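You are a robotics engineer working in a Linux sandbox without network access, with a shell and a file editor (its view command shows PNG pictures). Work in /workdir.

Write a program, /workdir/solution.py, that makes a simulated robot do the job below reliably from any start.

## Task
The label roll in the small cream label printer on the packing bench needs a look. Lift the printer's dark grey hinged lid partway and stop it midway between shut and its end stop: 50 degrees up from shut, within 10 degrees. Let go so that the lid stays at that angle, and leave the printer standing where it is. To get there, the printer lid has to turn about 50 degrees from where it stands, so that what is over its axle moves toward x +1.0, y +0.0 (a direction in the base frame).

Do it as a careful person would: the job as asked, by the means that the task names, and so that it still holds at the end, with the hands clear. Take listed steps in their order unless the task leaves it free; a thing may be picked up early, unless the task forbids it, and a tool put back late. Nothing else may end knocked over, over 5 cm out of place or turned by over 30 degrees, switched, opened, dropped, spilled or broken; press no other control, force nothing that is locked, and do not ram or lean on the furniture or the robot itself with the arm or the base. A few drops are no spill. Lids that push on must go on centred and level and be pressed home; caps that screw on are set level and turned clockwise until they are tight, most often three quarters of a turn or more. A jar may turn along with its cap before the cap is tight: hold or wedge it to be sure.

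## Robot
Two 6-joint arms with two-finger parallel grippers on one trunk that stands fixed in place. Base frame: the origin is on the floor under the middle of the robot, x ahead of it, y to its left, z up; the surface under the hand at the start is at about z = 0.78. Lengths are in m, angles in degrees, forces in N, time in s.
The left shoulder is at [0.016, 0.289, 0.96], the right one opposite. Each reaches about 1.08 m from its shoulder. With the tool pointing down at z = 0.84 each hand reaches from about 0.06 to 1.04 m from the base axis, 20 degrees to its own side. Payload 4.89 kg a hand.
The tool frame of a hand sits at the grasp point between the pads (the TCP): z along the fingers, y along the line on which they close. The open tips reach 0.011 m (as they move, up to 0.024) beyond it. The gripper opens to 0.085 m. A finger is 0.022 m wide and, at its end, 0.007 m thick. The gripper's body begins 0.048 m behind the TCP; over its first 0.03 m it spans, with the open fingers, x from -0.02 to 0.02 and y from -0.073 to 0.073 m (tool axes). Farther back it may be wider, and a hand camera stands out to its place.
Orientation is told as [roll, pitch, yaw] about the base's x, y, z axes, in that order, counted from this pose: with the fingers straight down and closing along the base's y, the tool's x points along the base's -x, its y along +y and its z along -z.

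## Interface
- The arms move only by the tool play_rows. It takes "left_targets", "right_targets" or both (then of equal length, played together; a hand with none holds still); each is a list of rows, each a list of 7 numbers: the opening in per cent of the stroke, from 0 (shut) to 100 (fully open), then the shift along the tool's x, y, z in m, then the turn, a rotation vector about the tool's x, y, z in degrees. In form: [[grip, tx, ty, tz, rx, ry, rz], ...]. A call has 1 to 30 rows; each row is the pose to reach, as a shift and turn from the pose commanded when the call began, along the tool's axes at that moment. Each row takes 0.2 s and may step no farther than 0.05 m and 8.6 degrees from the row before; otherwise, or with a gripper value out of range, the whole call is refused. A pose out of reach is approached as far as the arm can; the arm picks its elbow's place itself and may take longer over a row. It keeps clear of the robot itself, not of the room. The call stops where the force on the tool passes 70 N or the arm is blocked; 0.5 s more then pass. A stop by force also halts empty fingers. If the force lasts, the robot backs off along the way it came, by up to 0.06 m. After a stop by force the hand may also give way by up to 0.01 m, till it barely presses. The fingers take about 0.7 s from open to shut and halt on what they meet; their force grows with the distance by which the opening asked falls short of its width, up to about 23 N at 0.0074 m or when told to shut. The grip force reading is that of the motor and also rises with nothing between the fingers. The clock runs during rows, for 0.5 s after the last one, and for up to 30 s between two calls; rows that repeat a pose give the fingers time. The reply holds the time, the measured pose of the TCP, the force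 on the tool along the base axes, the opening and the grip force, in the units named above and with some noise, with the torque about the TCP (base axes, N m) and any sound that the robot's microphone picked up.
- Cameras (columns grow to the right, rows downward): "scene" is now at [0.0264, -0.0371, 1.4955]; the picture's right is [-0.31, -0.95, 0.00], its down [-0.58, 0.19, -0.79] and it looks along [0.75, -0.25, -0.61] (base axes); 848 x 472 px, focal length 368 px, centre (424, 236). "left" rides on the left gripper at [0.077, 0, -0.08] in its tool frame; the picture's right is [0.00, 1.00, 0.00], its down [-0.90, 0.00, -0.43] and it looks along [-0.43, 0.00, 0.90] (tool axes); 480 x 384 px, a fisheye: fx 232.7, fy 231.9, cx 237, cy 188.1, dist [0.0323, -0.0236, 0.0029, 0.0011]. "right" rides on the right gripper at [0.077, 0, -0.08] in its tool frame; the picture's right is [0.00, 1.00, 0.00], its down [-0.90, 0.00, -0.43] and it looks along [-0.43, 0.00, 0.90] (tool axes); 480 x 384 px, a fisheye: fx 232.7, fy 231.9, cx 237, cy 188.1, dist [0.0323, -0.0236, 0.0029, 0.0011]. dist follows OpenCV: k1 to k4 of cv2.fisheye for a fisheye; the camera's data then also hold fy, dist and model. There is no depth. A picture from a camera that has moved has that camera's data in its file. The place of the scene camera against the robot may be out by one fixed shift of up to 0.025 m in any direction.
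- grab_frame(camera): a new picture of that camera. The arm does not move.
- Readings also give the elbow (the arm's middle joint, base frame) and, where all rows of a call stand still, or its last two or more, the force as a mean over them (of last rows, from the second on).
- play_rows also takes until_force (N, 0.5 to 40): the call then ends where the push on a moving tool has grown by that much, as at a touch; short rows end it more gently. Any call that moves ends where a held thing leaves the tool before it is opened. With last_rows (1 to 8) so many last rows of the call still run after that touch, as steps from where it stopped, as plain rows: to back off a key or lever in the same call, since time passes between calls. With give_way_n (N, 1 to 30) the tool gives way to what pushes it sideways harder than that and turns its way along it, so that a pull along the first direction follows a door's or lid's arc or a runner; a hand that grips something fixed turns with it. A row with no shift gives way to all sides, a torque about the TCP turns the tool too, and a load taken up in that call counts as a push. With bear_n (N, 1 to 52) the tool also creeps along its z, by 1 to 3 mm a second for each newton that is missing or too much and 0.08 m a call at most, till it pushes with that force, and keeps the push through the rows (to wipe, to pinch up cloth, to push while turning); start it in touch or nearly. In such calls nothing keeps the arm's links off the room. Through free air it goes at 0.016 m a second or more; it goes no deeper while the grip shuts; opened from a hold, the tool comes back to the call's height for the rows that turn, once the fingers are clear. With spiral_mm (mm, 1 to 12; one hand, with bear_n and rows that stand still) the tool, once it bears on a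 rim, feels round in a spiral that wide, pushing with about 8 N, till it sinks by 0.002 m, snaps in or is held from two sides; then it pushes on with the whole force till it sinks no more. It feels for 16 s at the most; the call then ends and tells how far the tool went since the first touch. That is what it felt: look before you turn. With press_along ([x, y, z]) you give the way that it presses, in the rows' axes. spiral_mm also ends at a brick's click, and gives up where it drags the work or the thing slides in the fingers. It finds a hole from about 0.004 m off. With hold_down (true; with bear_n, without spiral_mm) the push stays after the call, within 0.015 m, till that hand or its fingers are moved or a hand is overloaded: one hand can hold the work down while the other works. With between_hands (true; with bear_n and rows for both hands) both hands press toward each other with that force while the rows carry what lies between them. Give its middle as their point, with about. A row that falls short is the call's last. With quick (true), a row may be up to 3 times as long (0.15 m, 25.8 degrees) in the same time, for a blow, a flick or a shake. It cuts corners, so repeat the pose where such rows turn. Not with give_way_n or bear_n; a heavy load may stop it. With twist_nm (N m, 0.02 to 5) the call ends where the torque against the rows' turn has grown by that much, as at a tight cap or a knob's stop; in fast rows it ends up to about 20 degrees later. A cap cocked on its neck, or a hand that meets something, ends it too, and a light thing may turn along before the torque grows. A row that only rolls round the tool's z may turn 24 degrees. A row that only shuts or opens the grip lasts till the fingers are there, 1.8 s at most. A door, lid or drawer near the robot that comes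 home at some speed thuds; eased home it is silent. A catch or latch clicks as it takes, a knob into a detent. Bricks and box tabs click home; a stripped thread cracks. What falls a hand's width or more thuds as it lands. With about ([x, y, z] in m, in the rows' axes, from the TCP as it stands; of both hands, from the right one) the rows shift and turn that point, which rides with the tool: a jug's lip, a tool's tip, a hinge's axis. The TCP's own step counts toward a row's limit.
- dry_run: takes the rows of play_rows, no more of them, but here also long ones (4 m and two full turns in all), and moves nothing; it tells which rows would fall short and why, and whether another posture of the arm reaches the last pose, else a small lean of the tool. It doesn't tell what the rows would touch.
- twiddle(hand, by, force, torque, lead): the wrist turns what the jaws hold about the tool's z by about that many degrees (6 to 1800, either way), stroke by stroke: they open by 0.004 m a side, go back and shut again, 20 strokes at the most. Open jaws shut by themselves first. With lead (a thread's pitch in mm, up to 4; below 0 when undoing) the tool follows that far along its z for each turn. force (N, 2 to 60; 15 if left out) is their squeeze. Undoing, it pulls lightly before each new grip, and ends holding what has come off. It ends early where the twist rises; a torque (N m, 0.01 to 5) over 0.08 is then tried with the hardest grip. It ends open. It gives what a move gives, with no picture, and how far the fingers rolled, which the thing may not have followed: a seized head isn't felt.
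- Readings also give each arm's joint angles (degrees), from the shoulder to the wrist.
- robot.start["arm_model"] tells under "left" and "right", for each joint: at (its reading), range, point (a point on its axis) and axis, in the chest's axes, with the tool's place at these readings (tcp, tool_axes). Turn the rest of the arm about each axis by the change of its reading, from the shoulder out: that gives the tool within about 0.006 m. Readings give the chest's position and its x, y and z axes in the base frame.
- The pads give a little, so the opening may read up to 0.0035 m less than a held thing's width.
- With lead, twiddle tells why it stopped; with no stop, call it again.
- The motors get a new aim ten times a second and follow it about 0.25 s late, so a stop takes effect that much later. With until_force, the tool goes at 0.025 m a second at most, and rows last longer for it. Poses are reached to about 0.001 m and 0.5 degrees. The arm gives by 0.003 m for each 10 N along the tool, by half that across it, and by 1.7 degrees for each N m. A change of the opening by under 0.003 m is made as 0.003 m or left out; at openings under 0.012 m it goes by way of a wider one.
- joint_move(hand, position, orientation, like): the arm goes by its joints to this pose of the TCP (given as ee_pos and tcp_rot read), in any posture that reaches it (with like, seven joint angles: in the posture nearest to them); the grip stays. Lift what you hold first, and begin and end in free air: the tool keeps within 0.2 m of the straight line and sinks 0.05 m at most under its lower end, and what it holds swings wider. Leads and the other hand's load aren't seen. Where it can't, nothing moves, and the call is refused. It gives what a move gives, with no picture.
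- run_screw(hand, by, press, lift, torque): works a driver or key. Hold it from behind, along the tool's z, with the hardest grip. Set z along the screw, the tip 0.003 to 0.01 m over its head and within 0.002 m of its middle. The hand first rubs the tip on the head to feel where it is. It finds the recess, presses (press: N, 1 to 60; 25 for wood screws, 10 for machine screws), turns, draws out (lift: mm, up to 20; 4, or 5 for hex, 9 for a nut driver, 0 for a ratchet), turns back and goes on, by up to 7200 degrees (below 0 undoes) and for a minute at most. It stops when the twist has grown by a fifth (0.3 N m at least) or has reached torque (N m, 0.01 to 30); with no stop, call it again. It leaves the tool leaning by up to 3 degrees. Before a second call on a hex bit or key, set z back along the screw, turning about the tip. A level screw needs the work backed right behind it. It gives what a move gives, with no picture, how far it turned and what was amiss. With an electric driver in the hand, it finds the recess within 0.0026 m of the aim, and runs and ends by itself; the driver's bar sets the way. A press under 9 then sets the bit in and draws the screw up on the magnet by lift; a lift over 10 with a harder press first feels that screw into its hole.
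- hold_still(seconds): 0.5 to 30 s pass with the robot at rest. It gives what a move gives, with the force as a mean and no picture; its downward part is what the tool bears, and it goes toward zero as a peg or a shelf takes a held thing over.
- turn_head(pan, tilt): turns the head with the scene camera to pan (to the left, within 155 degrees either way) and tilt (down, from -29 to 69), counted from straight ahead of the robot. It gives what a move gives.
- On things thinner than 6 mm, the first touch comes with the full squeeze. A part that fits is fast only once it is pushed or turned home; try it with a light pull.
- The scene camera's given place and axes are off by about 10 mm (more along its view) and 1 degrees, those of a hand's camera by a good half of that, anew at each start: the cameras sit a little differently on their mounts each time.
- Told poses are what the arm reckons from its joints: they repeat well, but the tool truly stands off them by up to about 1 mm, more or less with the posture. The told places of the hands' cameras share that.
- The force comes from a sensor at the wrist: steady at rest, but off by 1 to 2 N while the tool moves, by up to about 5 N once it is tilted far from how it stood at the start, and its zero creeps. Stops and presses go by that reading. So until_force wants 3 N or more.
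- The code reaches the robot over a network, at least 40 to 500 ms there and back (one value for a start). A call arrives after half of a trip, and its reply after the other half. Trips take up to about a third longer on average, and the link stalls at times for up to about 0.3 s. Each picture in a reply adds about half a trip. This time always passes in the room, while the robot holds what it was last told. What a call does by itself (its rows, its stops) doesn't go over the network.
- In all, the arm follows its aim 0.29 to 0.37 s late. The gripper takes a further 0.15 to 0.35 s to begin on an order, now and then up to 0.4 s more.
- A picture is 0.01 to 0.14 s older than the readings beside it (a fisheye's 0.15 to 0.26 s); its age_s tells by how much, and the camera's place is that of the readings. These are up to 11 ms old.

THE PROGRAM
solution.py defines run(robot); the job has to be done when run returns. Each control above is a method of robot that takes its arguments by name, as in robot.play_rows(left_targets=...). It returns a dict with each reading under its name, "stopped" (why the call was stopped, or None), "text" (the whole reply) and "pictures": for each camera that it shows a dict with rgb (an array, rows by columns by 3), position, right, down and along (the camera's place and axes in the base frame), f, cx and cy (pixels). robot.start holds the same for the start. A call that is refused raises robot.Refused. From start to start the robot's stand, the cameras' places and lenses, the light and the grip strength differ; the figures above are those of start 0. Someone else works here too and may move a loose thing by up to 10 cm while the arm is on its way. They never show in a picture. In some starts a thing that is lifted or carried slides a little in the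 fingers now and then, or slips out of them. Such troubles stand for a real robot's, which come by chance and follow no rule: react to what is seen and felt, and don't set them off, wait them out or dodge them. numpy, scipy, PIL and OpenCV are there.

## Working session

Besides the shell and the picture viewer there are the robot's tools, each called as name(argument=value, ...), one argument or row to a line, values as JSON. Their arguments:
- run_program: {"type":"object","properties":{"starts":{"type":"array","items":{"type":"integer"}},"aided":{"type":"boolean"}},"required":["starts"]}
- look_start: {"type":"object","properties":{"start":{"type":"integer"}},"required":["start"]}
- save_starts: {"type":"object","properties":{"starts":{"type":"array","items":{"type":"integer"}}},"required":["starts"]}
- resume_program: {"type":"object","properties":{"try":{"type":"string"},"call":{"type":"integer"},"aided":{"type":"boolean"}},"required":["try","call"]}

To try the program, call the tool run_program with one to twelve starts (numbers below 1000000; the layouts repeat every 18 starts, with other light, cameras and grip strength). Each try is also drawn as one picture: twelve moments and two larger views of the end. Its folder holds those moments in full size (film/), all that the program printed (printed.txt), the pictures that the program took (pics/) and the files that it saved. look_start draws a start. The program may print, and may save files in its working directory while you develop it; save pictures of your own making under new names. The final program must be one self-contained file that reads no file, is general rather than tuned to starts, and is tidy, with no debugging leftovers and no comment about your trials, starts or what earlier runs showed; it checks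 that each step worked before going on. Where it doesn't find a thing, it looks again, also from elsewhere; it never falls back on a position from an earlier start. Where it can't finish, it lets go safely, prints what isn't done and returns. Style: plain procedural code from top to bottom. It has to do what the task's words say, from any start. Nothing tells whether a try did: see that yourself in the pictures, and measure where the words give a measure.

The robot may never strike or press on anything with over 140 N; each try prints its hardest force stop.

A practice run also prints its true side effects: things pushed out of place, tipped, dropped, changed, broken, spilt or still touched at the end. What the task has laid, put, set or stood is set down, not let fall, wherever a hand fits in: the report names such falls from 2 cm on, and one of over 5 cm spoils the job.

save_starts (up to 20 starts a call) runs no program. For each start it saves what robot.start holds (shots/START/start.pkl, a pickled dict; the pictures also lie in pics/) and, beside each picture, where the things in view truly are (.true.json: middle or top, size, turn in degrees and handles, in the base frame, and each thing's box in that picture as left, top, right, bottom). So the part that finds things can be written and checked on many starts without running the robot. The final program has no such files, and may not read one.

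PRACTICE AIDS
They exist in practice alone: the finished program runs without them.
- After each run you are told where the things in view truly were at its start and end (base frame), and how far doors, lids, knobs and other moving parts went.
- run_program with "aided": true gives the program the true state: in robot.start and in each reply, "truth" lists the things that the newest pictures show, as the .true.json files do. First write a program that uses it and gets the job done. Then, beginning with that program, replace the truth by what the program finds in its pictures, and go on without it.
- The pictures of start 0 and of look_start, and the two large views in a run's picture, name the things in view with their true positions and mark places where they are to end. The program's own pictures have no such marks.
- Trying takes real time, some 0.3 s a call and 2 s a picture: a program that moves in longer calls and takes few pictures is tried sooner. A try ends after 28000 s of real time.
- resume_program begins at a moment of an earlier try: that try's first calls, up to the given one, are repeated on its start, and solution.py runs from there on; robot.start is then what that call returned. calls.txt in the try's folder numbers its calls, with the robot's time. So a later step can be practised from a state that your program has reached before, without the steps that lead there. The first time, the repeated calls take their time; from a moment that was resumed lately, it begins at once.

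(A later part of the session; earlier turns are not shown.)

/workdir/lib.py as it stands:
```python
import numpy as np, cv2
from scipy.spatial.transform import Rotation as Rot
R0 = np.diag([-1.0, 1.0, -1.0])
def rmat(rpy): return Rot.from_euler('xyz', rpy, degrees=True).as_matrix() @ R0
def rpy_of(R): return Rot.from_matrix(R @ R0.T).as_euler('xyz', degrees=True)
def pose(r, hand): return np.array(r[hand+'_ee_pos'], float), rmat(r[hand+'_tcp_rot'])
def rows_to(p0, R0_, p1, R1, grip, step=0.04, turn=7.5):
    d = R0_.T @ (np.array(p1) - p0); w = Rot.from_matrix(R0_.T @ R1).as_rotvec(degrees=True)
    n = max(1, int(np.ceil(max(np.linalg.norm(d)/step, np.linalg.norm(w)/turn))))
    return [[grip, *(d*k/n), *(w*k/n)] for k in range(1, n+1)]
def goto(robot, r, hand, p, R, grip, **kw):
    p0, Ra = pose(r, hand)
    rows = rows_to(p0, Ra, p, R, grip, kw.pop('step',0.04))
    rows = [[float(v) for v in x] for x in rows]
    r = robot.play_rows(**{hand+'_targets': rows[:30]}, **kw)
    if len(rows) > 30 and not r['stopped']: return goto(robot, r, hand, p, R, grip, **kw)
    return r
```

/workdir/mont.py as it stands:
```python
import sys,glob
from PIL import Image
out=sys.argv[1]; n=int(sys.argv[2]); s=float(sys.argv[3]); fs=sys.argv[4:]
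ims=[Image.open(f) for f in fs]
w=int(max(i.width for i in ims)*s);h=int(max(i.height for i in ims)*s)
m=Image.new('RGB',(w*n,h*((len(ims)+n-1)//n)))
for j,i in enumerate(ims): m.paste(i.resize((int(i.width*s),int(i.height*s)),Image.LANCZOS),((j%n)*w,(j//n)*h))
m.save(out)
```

View /workdir/m.png

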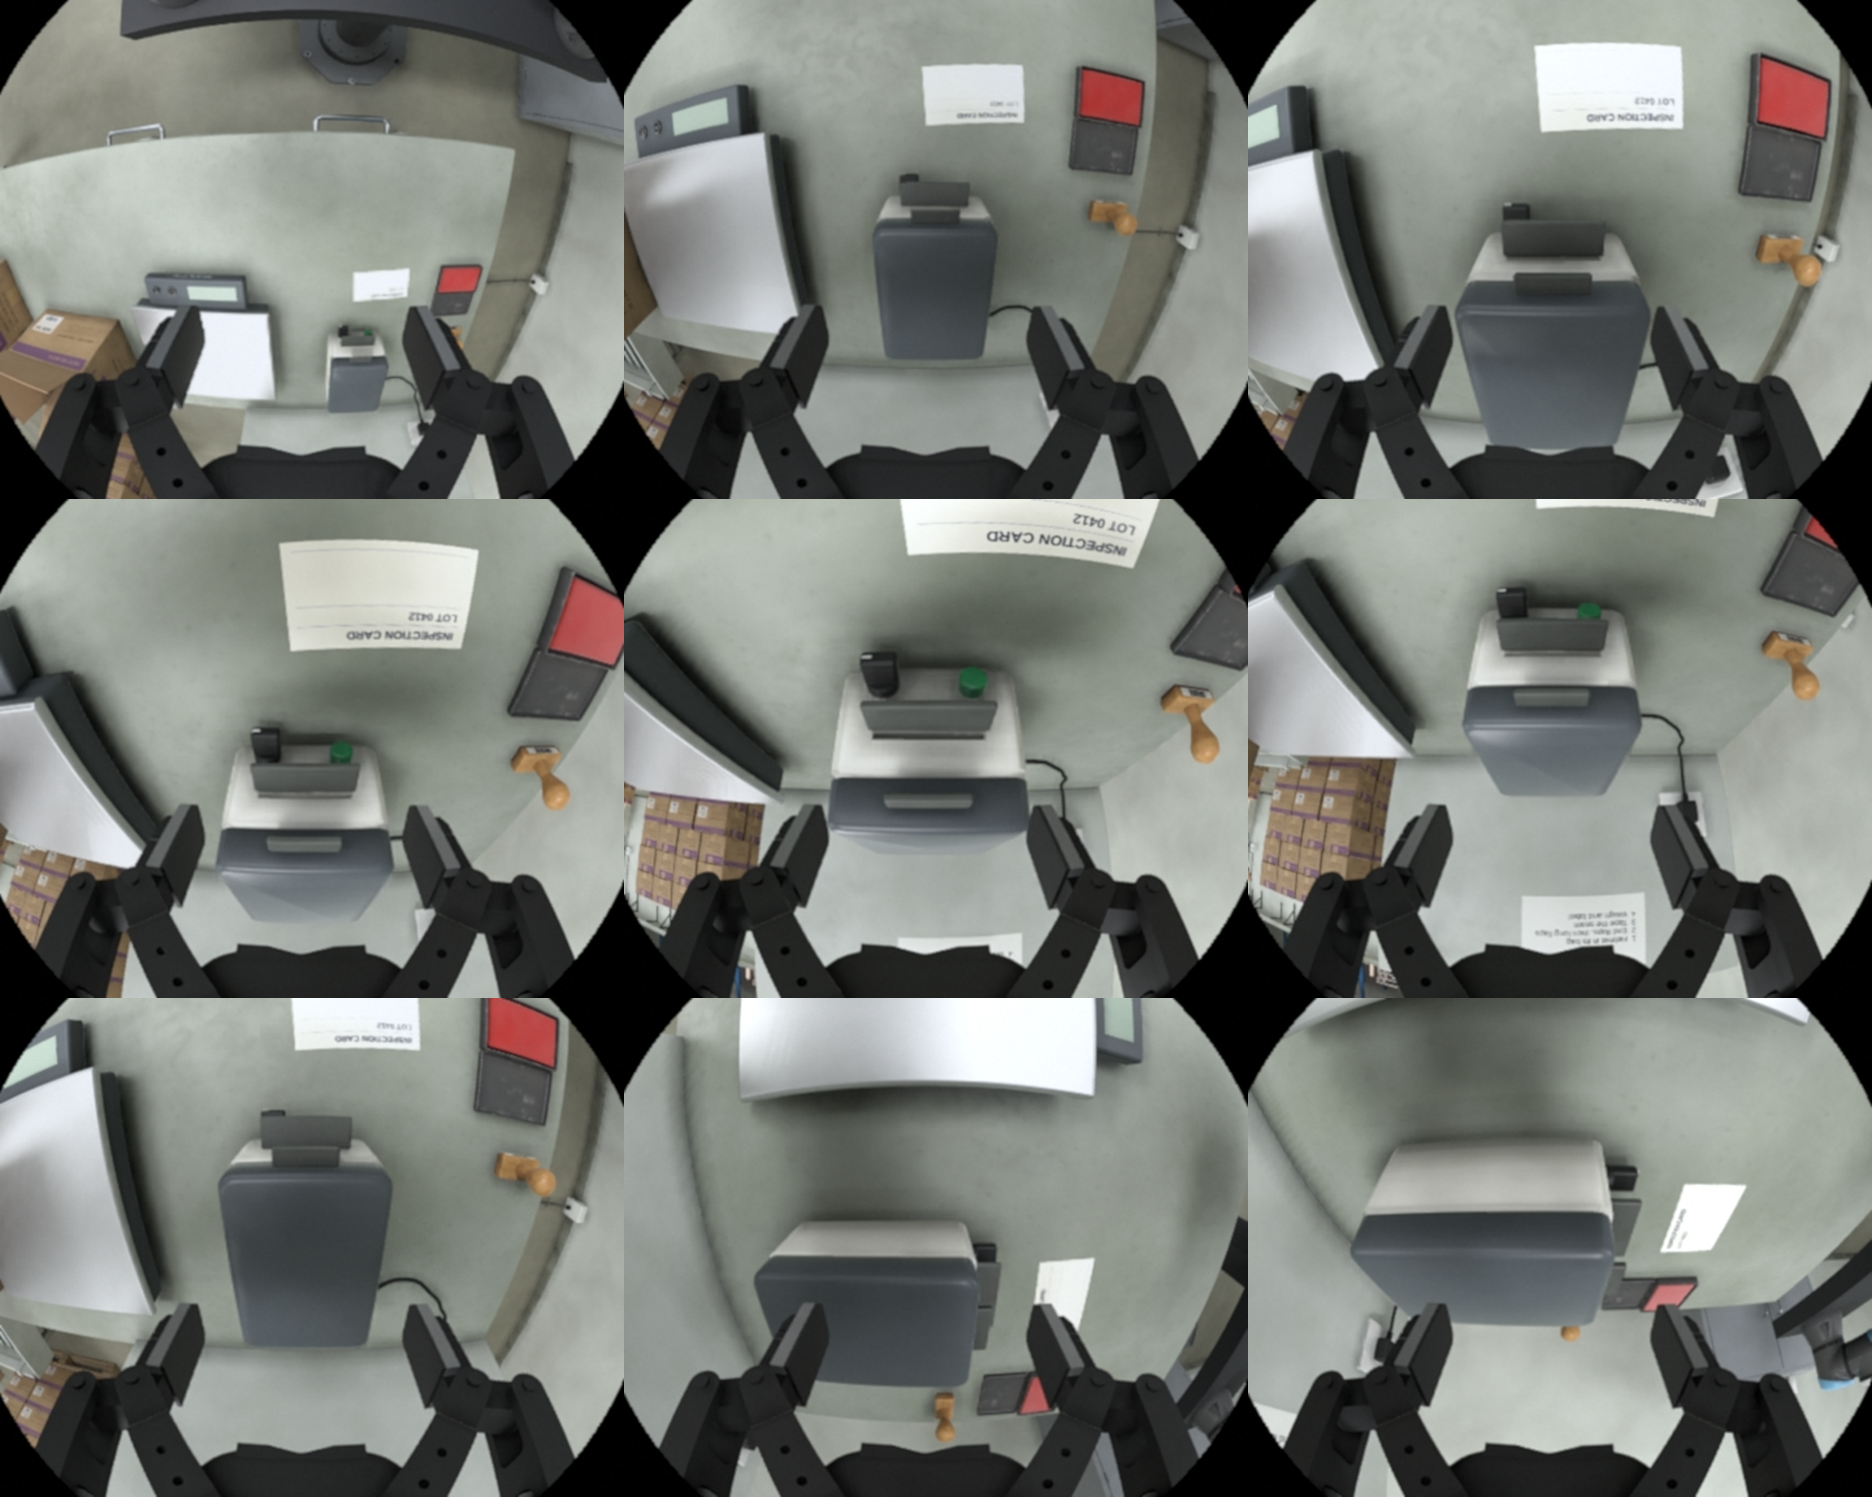

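```bash
cd /workdir; cat > crop.py <<'EOF'
import sys,cv2,numpy as np
def crop(f,x0,y0,x1,y1,s,gam=0.7):
    im=cv2.imread(f)[y0:y1,x0:x1]
    im=(255*(im/255.)**gam).astype(np.uint8)
    im=cv2.resize(im,None,fx=s,fy=s,interpolation=cv2.INTER_CUBIC)
    for x in range((x0//20+1)*20,x1,20):
        cv2.line(im,(int((x-x0+.5)*s),0),(int((x-x0+.5)*s),10),(0,0,255),1); cv2.putText(im,str(x),(int((x-x0)*s)-10,22),0,0.4,(0,0,255))
    for y in range((y0//20+1)*20,y1,20):
        cv2.line(im,(0,int((y-y0+.5)*s)),(10,int((y-y0+.5)*s)),(0,0,255),1); cv2.putText(im,str(y),(12,int((y-y0+.5)*s)+4),0,0.4,(0,0,255))
    return im
if __name__=='__main__':
    d='runs/002_start0/pics/'
    a=crop(d+'009_right.png',140,100,330,290,4);b=crop(d+'005_right.png',140,140,330,330,4)
    c=crop(d+'019_right.png',170,90,360,280,4);e=crop(d+'014_right.png',140,80,330,270,4)
    cv2.imwrite('m.png',np.vstack([np.hstack([a,b]),np.hstack([c,e])]))
EOF
python3 crop.py
```

```text
(no output)
```

View /workdir/m.png

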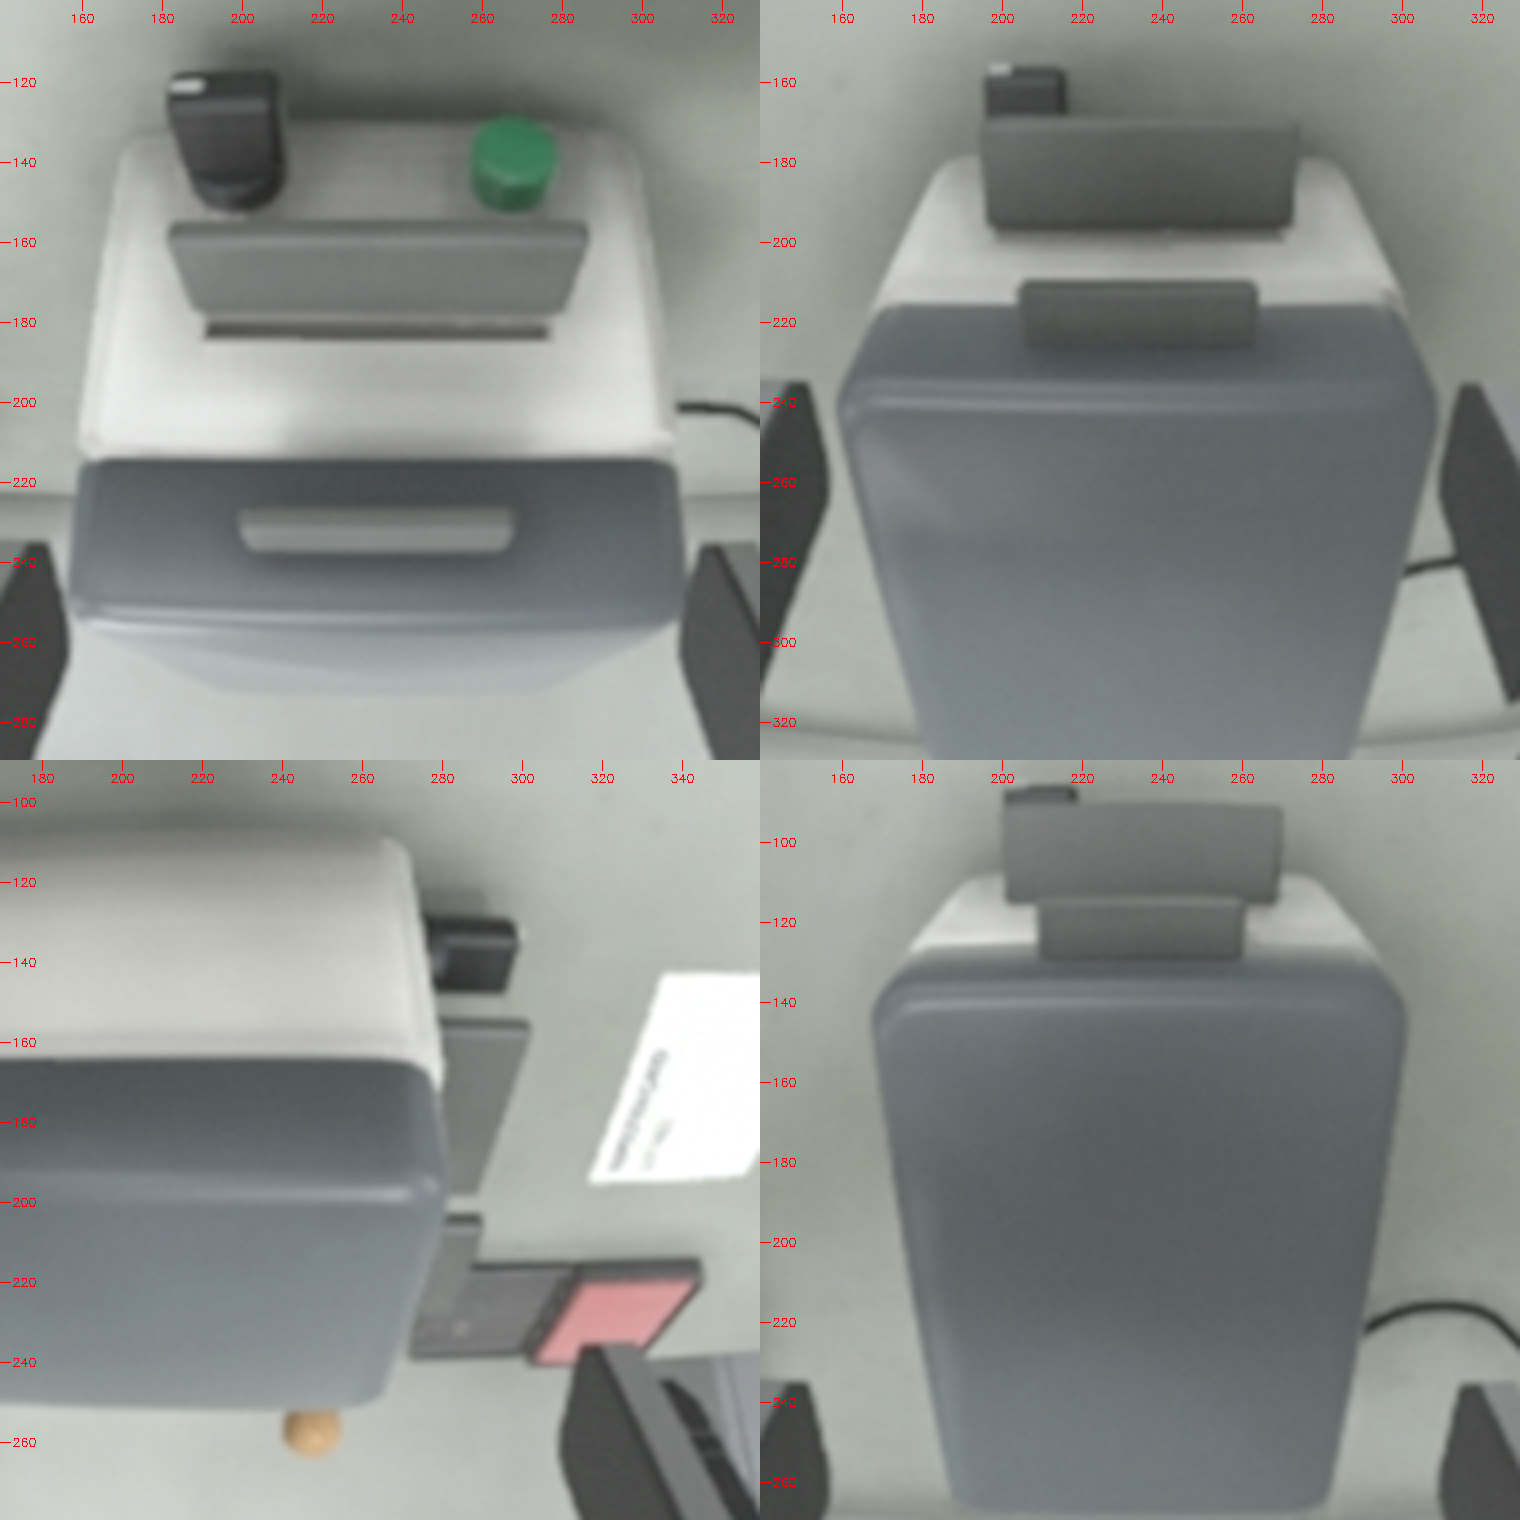

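```bash
cd /workdir; cat > geo.py <<'EOF'
import json,numpy as np,cv2
from scipy.spatial.transform import Rotation as Rot
def load(base):
    c=json.load(open(base+'.json')); c['rgb']=cv2.imread(base+'.png')[:,:,::-1].copy(); return c
def axes(c):
    A=np.array([c['right'],c['down'],c['along']],float); u,_,v=np.linalg.svd(A); return u@v
def project(c,P,err=None):
    q=(np.atleast_2d(P)-np.array(c['position']))@axes(c).T
    if err is not None: q=(q-err[:3])@Rot.from_rotvec(err[3:6]).as_matrix()
    if c.get('model')=='fisheye':
        r=np.hypot(q[:,0],q[:,1]); t=np.arctan2(r,q[:,2]); k=c['dist']
        s=t*(1+k[0]*t**2+k[1]*t**4+k[2]*t**6+k[3]*t**8)/np.maximum(r,1e-9)
    else: s=1/q[:,2]
    return np.c_[c['cx']+c['f']*s*q[:,0],c['cy']+c.get('fy',c['f'])*s*q[:,1]]
EOF
cat > tri.py <<'EOF'
from geo import *
from scipy.optimize import least_squares
d='runs/002_start0/pics/'
C={'a':(load(d+'009_right'),140,100,0,0),'b':(load(d+'005_right'),140,140,760,0),'c':(load(d+'019_right'),170,90,0,760),'e':(load(d+'014_right'),140,80,760,760)}
pts={'tabFL':{'a':(238,526),'b':(1019,286),'e':(1038,902),'c':(482,1224)},
'tabFR':{'a':(515,526),'b':(1257,286),'e':(1246,902)},
'tabBL':{'a':(248,551),'b':(1025,346),'e':(1041,960)},
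'tabBR':{'a':(506,551),'b':(1255,346),'e':(1243,960)},
'trayFL':{'a':(168,236),'b':(981,124),'e':(1002,806),'c':(530,1030)},
'trayFR':{'a':(589,236),'b':(1298,124),'e':(1283,808)},
'trayBL':{'a':(195,313),'b':(987,226),'e':(1006,904)},
'trayBR':{'a':(565,313),'b':(1293,226),'e':(1278,904)},
'knobmark':{'a':(188,86),'b':(998,69),'c':(520,934)},
}
names=list(pts)
def res(x,ue):
    out=[]
    for i,n in enumerate(names):
        for k,(u,v) in pts[n].items():
            c,x0,y0,ox,oy=C[k]
            out+=list(project(c,x[6+3*i:9+3*i],x[:6]*ue)[0]-[(u-ox)/4-.5+x0,(v-oy)/4-.5+y0])
    return np.r_[out,x[:3]/0.004*.5,x[3:6]/0.008*.5]
for ue in (0,1):
    s=least_squares(res,np.r_[np.zeros(6),np.tile([.85,-.07,.86],len(names))],args=(ue,),x_scale=0.01)
    print(s.x[:6].round(4),np.sqrt(np.mean(s.fun**2)))
    for i,n in enumerate(names): print(n,s.x[6+3*i:9+3*i].round(4))
EOF
python3 tri.py
```

```text
[0. 0. 0. 0. 0. 0.] 1.0328531688720968
tabFL [ 0.8459 -0.0959  0.8858]
tabFR [ 0.8454 -0.0481  0.8852]
tabBL [ 0.8591 -0.0961  0.8866]
tabBR [ 0.8591 -0.0481  0.8866]
trayFL [ 0.8292 -0.1098  0.8369]
trayFR [ 0.8298 -0.0335  0.8351]
trayBL [ 0.8571 -0.1108  0.8368]
trayBR [ 0.857  -0.0336  0.837 ]
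knobmark [ 0.8259 -0.1098  0.8026]
[ 0.0015 -0.0024 -0.0064  0.0019  0.0069 -0.0021] 0.32727584176471347
tabFL [ 0.8423 -0.0941  0.8846]
tabFR [ 0.8418 -0.0449  0.8848]
tabBL [ 0.8559 -0.0939  0.8863]
tabBR [ 0.8558 -0.0448  0.8863]
trayFL [ 0.8254 -0.1087  0.8341]
trayFR [ 0.8256 -0.0298  0.8336]
trayBL [ 0.8537 -0.1087  0.8355]
trayBR [ 0.8534 -0.0298  0.8356]
knobmark [ 0.8226 -0.109   0.7985]
```

```bash
cd /workdir; cat lib.py > solution.py; cat >> solution.py <<'EOF'
def run(robot):
    r = robot.start
    t = [x for x in r['truth'] if x['name']=='printer lid'][0]
    piv = np.array(t['pivot']); hand='right'
    def show(tag, r):
        lid=[x['now'] for x in r.get('truth',[]) if x['name']=='printer lid']
        print(tag, r['clock'], r[hand+'_ee_pos'], r[hand+'_tcp_rot'], 'F', r[hand+'_wrist_force'], 'T', r[hand+'_torque'], r[hand+'_gripper_width'], r[hand+'_gripper_force'], r['stopped'], lid, [l for l in r['text'].split('\n') if 'reach' in l or 'sound' in l or 'heard' in l], r[hand+'_joint angles'])
    def grasp(theta, a, back=0.0):
        R = rmat([0,-a,0])
        c = piv + Rot.from_euler('y', theta, degrees=True).apply([-0.197,0,0.016])
        return c - R[:,2]*(0.0212-0.005+back) + R[:,0]*0.007, R
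    for p,a in [(piv+[-0.25,0,0.12],20),(piv+[-0.25,0,0.14],45),(piv+[-0.27,0,0.06],45)]:
        r = goto(robot, r, hand, p, rmat([0,-a,0]), 100); show('look', r); robot.grab_frame(camera=hand)
    r = goto(robot, r, hand, *grasp(0,55,0.04), 100); show('pre', r); robot.grab_frame(camera=hand)
    r = goto(robot, r, hand, *grasp(0,55), 100, until_force=5); show('in', r); robot.grab_frame(camera=hand)
    r = robot.play_rows(right_targets=[[0,0,0,0,0,0,0]]*3); show('grip', r); robot.grab_frame(camera=hand)
    th=0
    for th1 in (3,6,10,20,30,40,50):
        p0,Ra = pose(r,hand); rows=[]
        for x in np.linspace(th,th1,6)[1:]:
            p,R = grasp(x,55-x*0.35)
            rows.append([0,*map(float,Ra.T@(p-p0)),*map(float,Rot.from_matrix(Ra.T@R).as_rotvec(degrees=True))])
        rows+= [rows[-1]]*2
        r = robot.play_rows(right_targets=rows); th=th1; show('lift %d'%th, r); g=robot.grab_frame(camera=hand); show('   ',g)
    r = robot.play_rows(right_targets=[[100,0,0,0,0,0,0]]*3); show('open', r); robot.grab_frame(camera=hand)
    r = goto(robot, r, hand, *grasp(50,37.5,0.05), 100); show('back', r); robot.grab_frame(camera=hand)
    for p,rpy in [(piv+[-0.25,0,0.2],[0,-40,0]),(piv+[-0.3,0,0.15],[0,-45,0]),(piv+[-0.25,-0.12,0.15],[0,-45,35]),(piv+[-0.15,-0.15,0.15],[0,-40,65])]:
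        r = goto(robot, r, hand, p, rmat(rpy), 100); show('look', r); g=robot.grab_frame(camera=hand); show('   ',g)
    robot.grab_frame(camera='scene');robot.grab_frame(camera='left')
    r=robot.hold_still(seconds=20); show('end',robot.grab_frame(camera=hand))
EOF
```

```text
(no output)
```

run_program(
  starts=[0],
  aided=true,
)

```text
start 0: the program crashed; ended at 18 s after 14 calls; force stops 0; side effects: printer lid is still touched; picture: runs/003_start0/film.png
truly, at the start (base frame, m): printer lid middle [0.947, -0.07, 0.891], turned to -0.0 degrees (shut 0.0, open 100.0)
truly, at the end (base frame, m): printer lid middle [0.949, -0.07, 0.896], turned to 3.2 degrees (shut 0.0, open 100.0); print button middle [0.847, -0.04, 0.801], slid to -0.0 (shut 0.0, open 0.004); printer power switch middle [0.84, -0.102, 0.799], turned to 90.0 degrees (shut 0.0, open 90.0); label printer middle [0.935, -0.07, 0.822], turned -90.0 degrees; label roll middle [0.97, -0.07, 0.834], turned -90.0 degrees; inspection card middle [0.72, -0.02, 0.78], turned -86.0 degrees; rubber stamp middle [0.87, 0.19, 0.819], turned -90.0 degrees; ink pad middle [0.74, 0.17, 0.788], turned -90.0 degrees; label printer cord middle [1.097, 0.091, 0.796]; left bench drawer middle [0.582, -0.09, 0.641], slid to 0.0 (shut 0.0, open 0.38); parcel scale middle [0.875, -0.44, 0.811], turned -90.0 degrees; label printer plug middle [1.177, 0.16, 0.9], turned -90.0 degrees; scale power key middle [0.715, -0.49, 0.822], slid to -0.0 (shut 0.0, open 0.002)
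truly, parts that move: printer lid turns from 0 (shut) to 100 (open) degrees: -0 at the start, -0 to 3.2 on the way, 3.2 at the end; print button slides from 0 (shut) to 4 (open) mm: -0 at the start, -0 to -0 on the way, -0 at the end; printer power switch turns from 0 (shut) to 90 (open) degrees: 90 at the start, 90 to 90 on the way, 90 at the end; left bench drawer slides from 0 (shut) to 380 (open) mm: 0 at the start, 0 to 0 on the way, 0 at the end; scale power key slides from 0 (shut) to 2 (open) mm: -0 at the start, -0 to -0 on the way, -0 at the end
look 3.2 [0.7926, -0.07, 0.9867] [-0.1, -19.8, -0.2] F [-0.4, -0.3, 0.1] T [0.04, -0.05, -0.01] 0.0853 0.1 None [-0.0] [] [17.9, 37.3, 0.0, 69.9, 126.1, 96.1, 17.0]
look 5.3 [0.7936, -0.0696, 1.0076] [0.3, -45.1, 0.1] F [-0.8, 0.2, -0.5] T [0.0, -0.17, -0.09] 0.0853 0.0 None [-0.0] [] [20.1, 34.2, 0.0, 86.7, 164.3, 103.8, 14.5]
look 7.2 [0.7727, -0.0709, 0.9272] [0.2, -45.2, 0.1] F [-0.9, -0.5, 0.0] T [0.05, -0.12, -0.01] 0.0853 0.1 None [-0.0] [] [20.7, 38.7, 0.0, 93.4, 175.4, 104.3, 14.9]
pre 8.9 [0.796, -0.0701, 0.9096] [-0.4, -54.9, 0.0] F [-1.6, -0.6, -0.1] T [0.07, -0.2, 0.01] 0.0853 0.0 None [-0.0] [] [21.1, 45.5, 0.0, 91.9, 190.3, 107.5, 12.6]
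in 11.8 [0.8288, -0.0701, 0.8861] [0.3, -55.0, -0.1] F [-1.4, -0.4, 0.0] T [0.03, -0.15, -0.01] 0.0853 0.1 None [-0.0] [] [19.9, 50.4, 0.0, 86.4, 190.2, 106.0, 11.8]
grip 14.3 [0.8287, -0.0699, 0.8862] [0.3, -55.0, -0.2] F [-1.8, -0.4, 0.4] T [0.12, -0.16, 0.33] 0.05 22.7 None [-0.0] [] [19.9, 50.5, 0.0, 86.4, 190.2, 106.1, 11.8]
lift 3 17.0 [0.8303, -0.0699, 0.8971] [-0.1, -53.9, 0.2] F [-3.3, -0.4, -1.0] T [0.49, -0.07, 0.02] 0.05 22.4 None [3.1] [] [19.9, 49.1, 0.0, 86.0, 187.3, 105.9, 11.9]
Traceback (most recent call last):
  File "solution.py", line 41, in run
    r = robot.play_rows(right_targets=rows); th=th1; show('lift %d'%th, r); g=robot.grab_frame(camera=hand); show('   ',g)
                                                                                                             ~~~~^^^^^^^^^
  File "solution.py", line 24, in show
    print(tag, r['clock'], r[hand+'_ee_pos'], r[hand+'_tcp_rot'], 'F', r[hand+'_wrist_force'], 'T', r[hand+'_torque'], r[hand+'_gripper_width'], r[hand+'_gripper_force'], r['stopped'], lid, [l for l in r['text'].split('\n') if 'reach' in l or 'sound' in l or 'heard' in l], r[hand+'_joint angles'])
               ~^^^^^^^^^
KeyError: 'clock'
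```

```bash
cd /workdir; python3 - <<'EOF'
s=open('solution.py').read()
s=s.replace("        print(tag, r['clock']","        if 'clock' not in r: print(tag,lid,list(r)); return\n        print(tag, r['clock']")
open('solution.py','w').write(s)
EOF
```

```text
(no output)
```

run_program(
  starts=[0],
  aided=true,
)

```text
start 0: the program ran to its end; ended at 68 s after 42 calls; force stops 0; side effects: none; picture: runs/004_start0/film.png
truly, at the start (base frame, m): printer lid middle [0.947, -0.07, 0.891], turned to -0.0 degrees (shut 0.0, open 100.0)
truly, at the end (base frame, m): printer lid middle [1.001, -0.07, 0.956], turned to 50.2 degrees (shut 0.0, open 100.0); label roll middle [0.971, -0.07, 0.834], turned -90.0 degrees; printer power switch middle [0.84, -0.102, 0.799], turned to 90.0 degrees (shut 0.0, open 90.0); label printer middle [0.936, -0.07, 0.822], turned -90.0 degrees; print button middle [0.848, -0.04, 0.801], slid to -0.0 (shut 0.0, open 0.004); parcel scale middle [0.875, -0.44, 0.811], turned -90.0 degrees; inspection card middle [0.72, -0.02, 0.78], turned -86.0 degrees; scale power key middle [0.715, -0.49, 0.822], slid to -0.0 (shut 0.0, open 0.002); tare key middle [0.715, -0.53, 0.822], slid to -0.0 (shut 0.0, open 0.002); label printer cord middle [1.097, 0.091, 0.796]
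truly, parts that move: printer lid turns from 0 (shut) to 100 (open) degrees: -0 at the start, -0 to 50.2 on the way, 50.2 at the end; print button slides from 0 (shut) to 4 (open) mm: -0 at the start, -0 to -0 on the way, -0 at the end; printer power switch turns from 0 (shut) to 90 (open) degrees: 90 at the start, 90 to 90 on the way, 90 at the end; left bench drawer slides from 0 (shut) to 380 (open) mm: 0 at the start, 0 to 0 on the way, 0 at the end; scale power key slides from 0 (shut) to 2 (open) mm: -0 at the start, -0 to -0 on the way, -0 at the end; tare key slides from 0 (shut) to 2 (open) mm: -0 at the start, -0 to -0 on the way, -0 at the end
text', 'taken', 'truth', 'pictures']
lift 10 22.7 [0.8355, -0.07, 0.9216] [0.1, -51.3, -0.2] F [-3.0, 2.3, -1.5] T [-0.27, -0.14, -0.05] 0.05 22.7 None [10.1] [] [19.5, 46.5, 0.0, 84.3, 180.4, 105.2, 12.6]
    [10.1] ['stopped', 'text', 'taken', 'truth', 'pictures']
lift 20 25.4 [0.8472, -0.0701, 0.955] [0.1, -48.0, -0.1] F [-1.5, -0.6, -1.1] T [-0.02, -0.06, -0.18] 0.05 22.3 None [20.1] [] [18.9, 44.0, 0.0, 80.4, 170.9, 103.9, 13.0]
    [20.1] ['stopped', 'text', 'taken', 'truth', 'pictures']
lift 30 28.1 [0.8641, -0.07, 0.9857] [0.0, -44.6, -0.1] F [-1.3, -2.6, -1.7] T [-0.29, -0.11, -0.21] 0.05 23.4 None [30.0] [] [18.2, 43.2, 0.0, 74.2, 160.5, 102.7, 13.2]
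    [30.0] ['stopped', 'text', 'taken', 'truth', 'pictures']
lift 40 30.8 [0.8865, -0.0701, 1.0134] [0.0, -40.8, 0.2] F [1.3, -1.2, -3.2] T [0.09, -0.08, -0.01] 0.05 22.2 None [40.1] [] [17.4, 44.1, 0.0, 65.6, 149.2, 101.1, 13.2]
    [40.1] ['stopped', 'text', 'taken', 'truth', 'pictures']
lift 50 33.5 [0.9131, -0.0701, 1.0367] [0.1, -37.5, 0.2] F [0.5, -2.4, -3.8] T [-0.06, -0.02, -0.04] 0.05 22.6 None [50.2] [] [16.5, 47.1, 0.0, 54.6, 138.2, 99.8, 13.1]
    [50.2] ['stopped', 'text', 'taken', 'truth', 'pictures']
open 35.8 [0.9122, -0.0697, 1.0377] [0.1, -37.5, 0.2] F [-0.7, -0.5, -0.1] T [0.07, -0.11, 0.0] 0.0853 0.1 None [50.2] [] [16.6, 47.0, 0.0, 54.7, 138.1, 99.8, 13.1]
back 37.6 [0.883, -0.0703, 1.0759] [0.1, -37.6, -0.3] F [-1.0, 0.0, -0.1] T [0.01, -0.17, -0.07] 0.0853 0.1 None [50.2] [] [17.3, 41.6, 0.0, 58.5, 136.5, 100.5, 14.1]
look 39.5 [0.7932, -0.0696, 1.0663] [-0.1, -40.3, 0.0] F [-0.7, 0.0, -0.3] T [0.0, -0.13, -0.06] 0.0853 0.0 None [50.2] [] [19.9, 30.6, 0.0, 80.0, 149.1, 102.7, 15.4]
    [50.2] ['stopped', 'text', 'taken', 'truth', 'pictures']
look 41.3 [0.7421, -0.0706, 1.0178] [0.2, -44.9, -0.1] F [-0.3, -0.5, -0.4] T [0.05, -0.09, -0.01] 0.0853 0.1 None [50.2] [] [21.8, 28.3, 0.0, 94.6, 165.7, 105.0, 15.9]
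    [50.2] ['stopped', 'text', 'taken', 'truth', 'pictures']
look 43.6 [0.7938, -0.1897, 1.0173] [0.2, -45.0, 35.0] F [-0.2, -0.2, -0.2] T [0.04, -0.07, -0.03] 0.0853 0.1 None [50.2] [] [-0.2, 26.3, 0.0, 97.0, 162.4, 65.8, -26.6]
    [50.2] ['stopped', 'text', 'taken', 'truth', 'pictures']
look 45.9 [0.8931, -0.2203, 1.0175] [-0.3, -39.9, 65.3] F [-0.6, -0.4, 0.1] T [0.06, -0.1, -0.04] 0.0853 0.1 None [50.2] [] [-5.6, 41.7, 0.0, 63.3, 120.5, 52.9, -65.5]
    [50.2] ['stopped', 'text', 'taken', 'truth', 'pictures']
end [50.2] ['stopped', 'text', 'taken', 'truth', 'pictures']
```

```bash
cd /workdir; ls runs/004_start0/pics/*.png | tr '\n' ' '; python3 mont.py m.png 4 1.0 $(ls runs/004_start0/pics/*right.png | tail -n +2)
```

```text
runs/004_start0/pics/000_left.png runs/004_start0/pics/000_right.png runs/004_start0/pics/000_scene.png runs/004_start0/pics/002_right.png runs/004_start0/pics/005_right.png runs/004_start0/pics/007_right.png runs/004_start0/pics/009_right.png runs/004_start0/pics/012_right.png runs/004_start0/pics/014_right.png runs/004_start0/pics/017_right.png runs/004_start0/pics/019_right.png runs/004_start0/pics/022_right.png runs/004_start0/pics/024_right.png runs/004_start0/pics/027_right.png runs/004_start0/pics/029_right.png runs/004_start0/pics/032_right.png runs/004_start0/pics/034_right.png runs/004_start0/pics/036_right.png runs/004_start0/pics/039_right.png runs/004_start0/pics/041_right.png runs/004_start0/pics/043_right.png runs/004_start0/pics/046_right.png runs/004_start0/pics/047_scene.png runs/004_start0/pics/048_left.png runs/004_start0/pics/051_right.png 
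```

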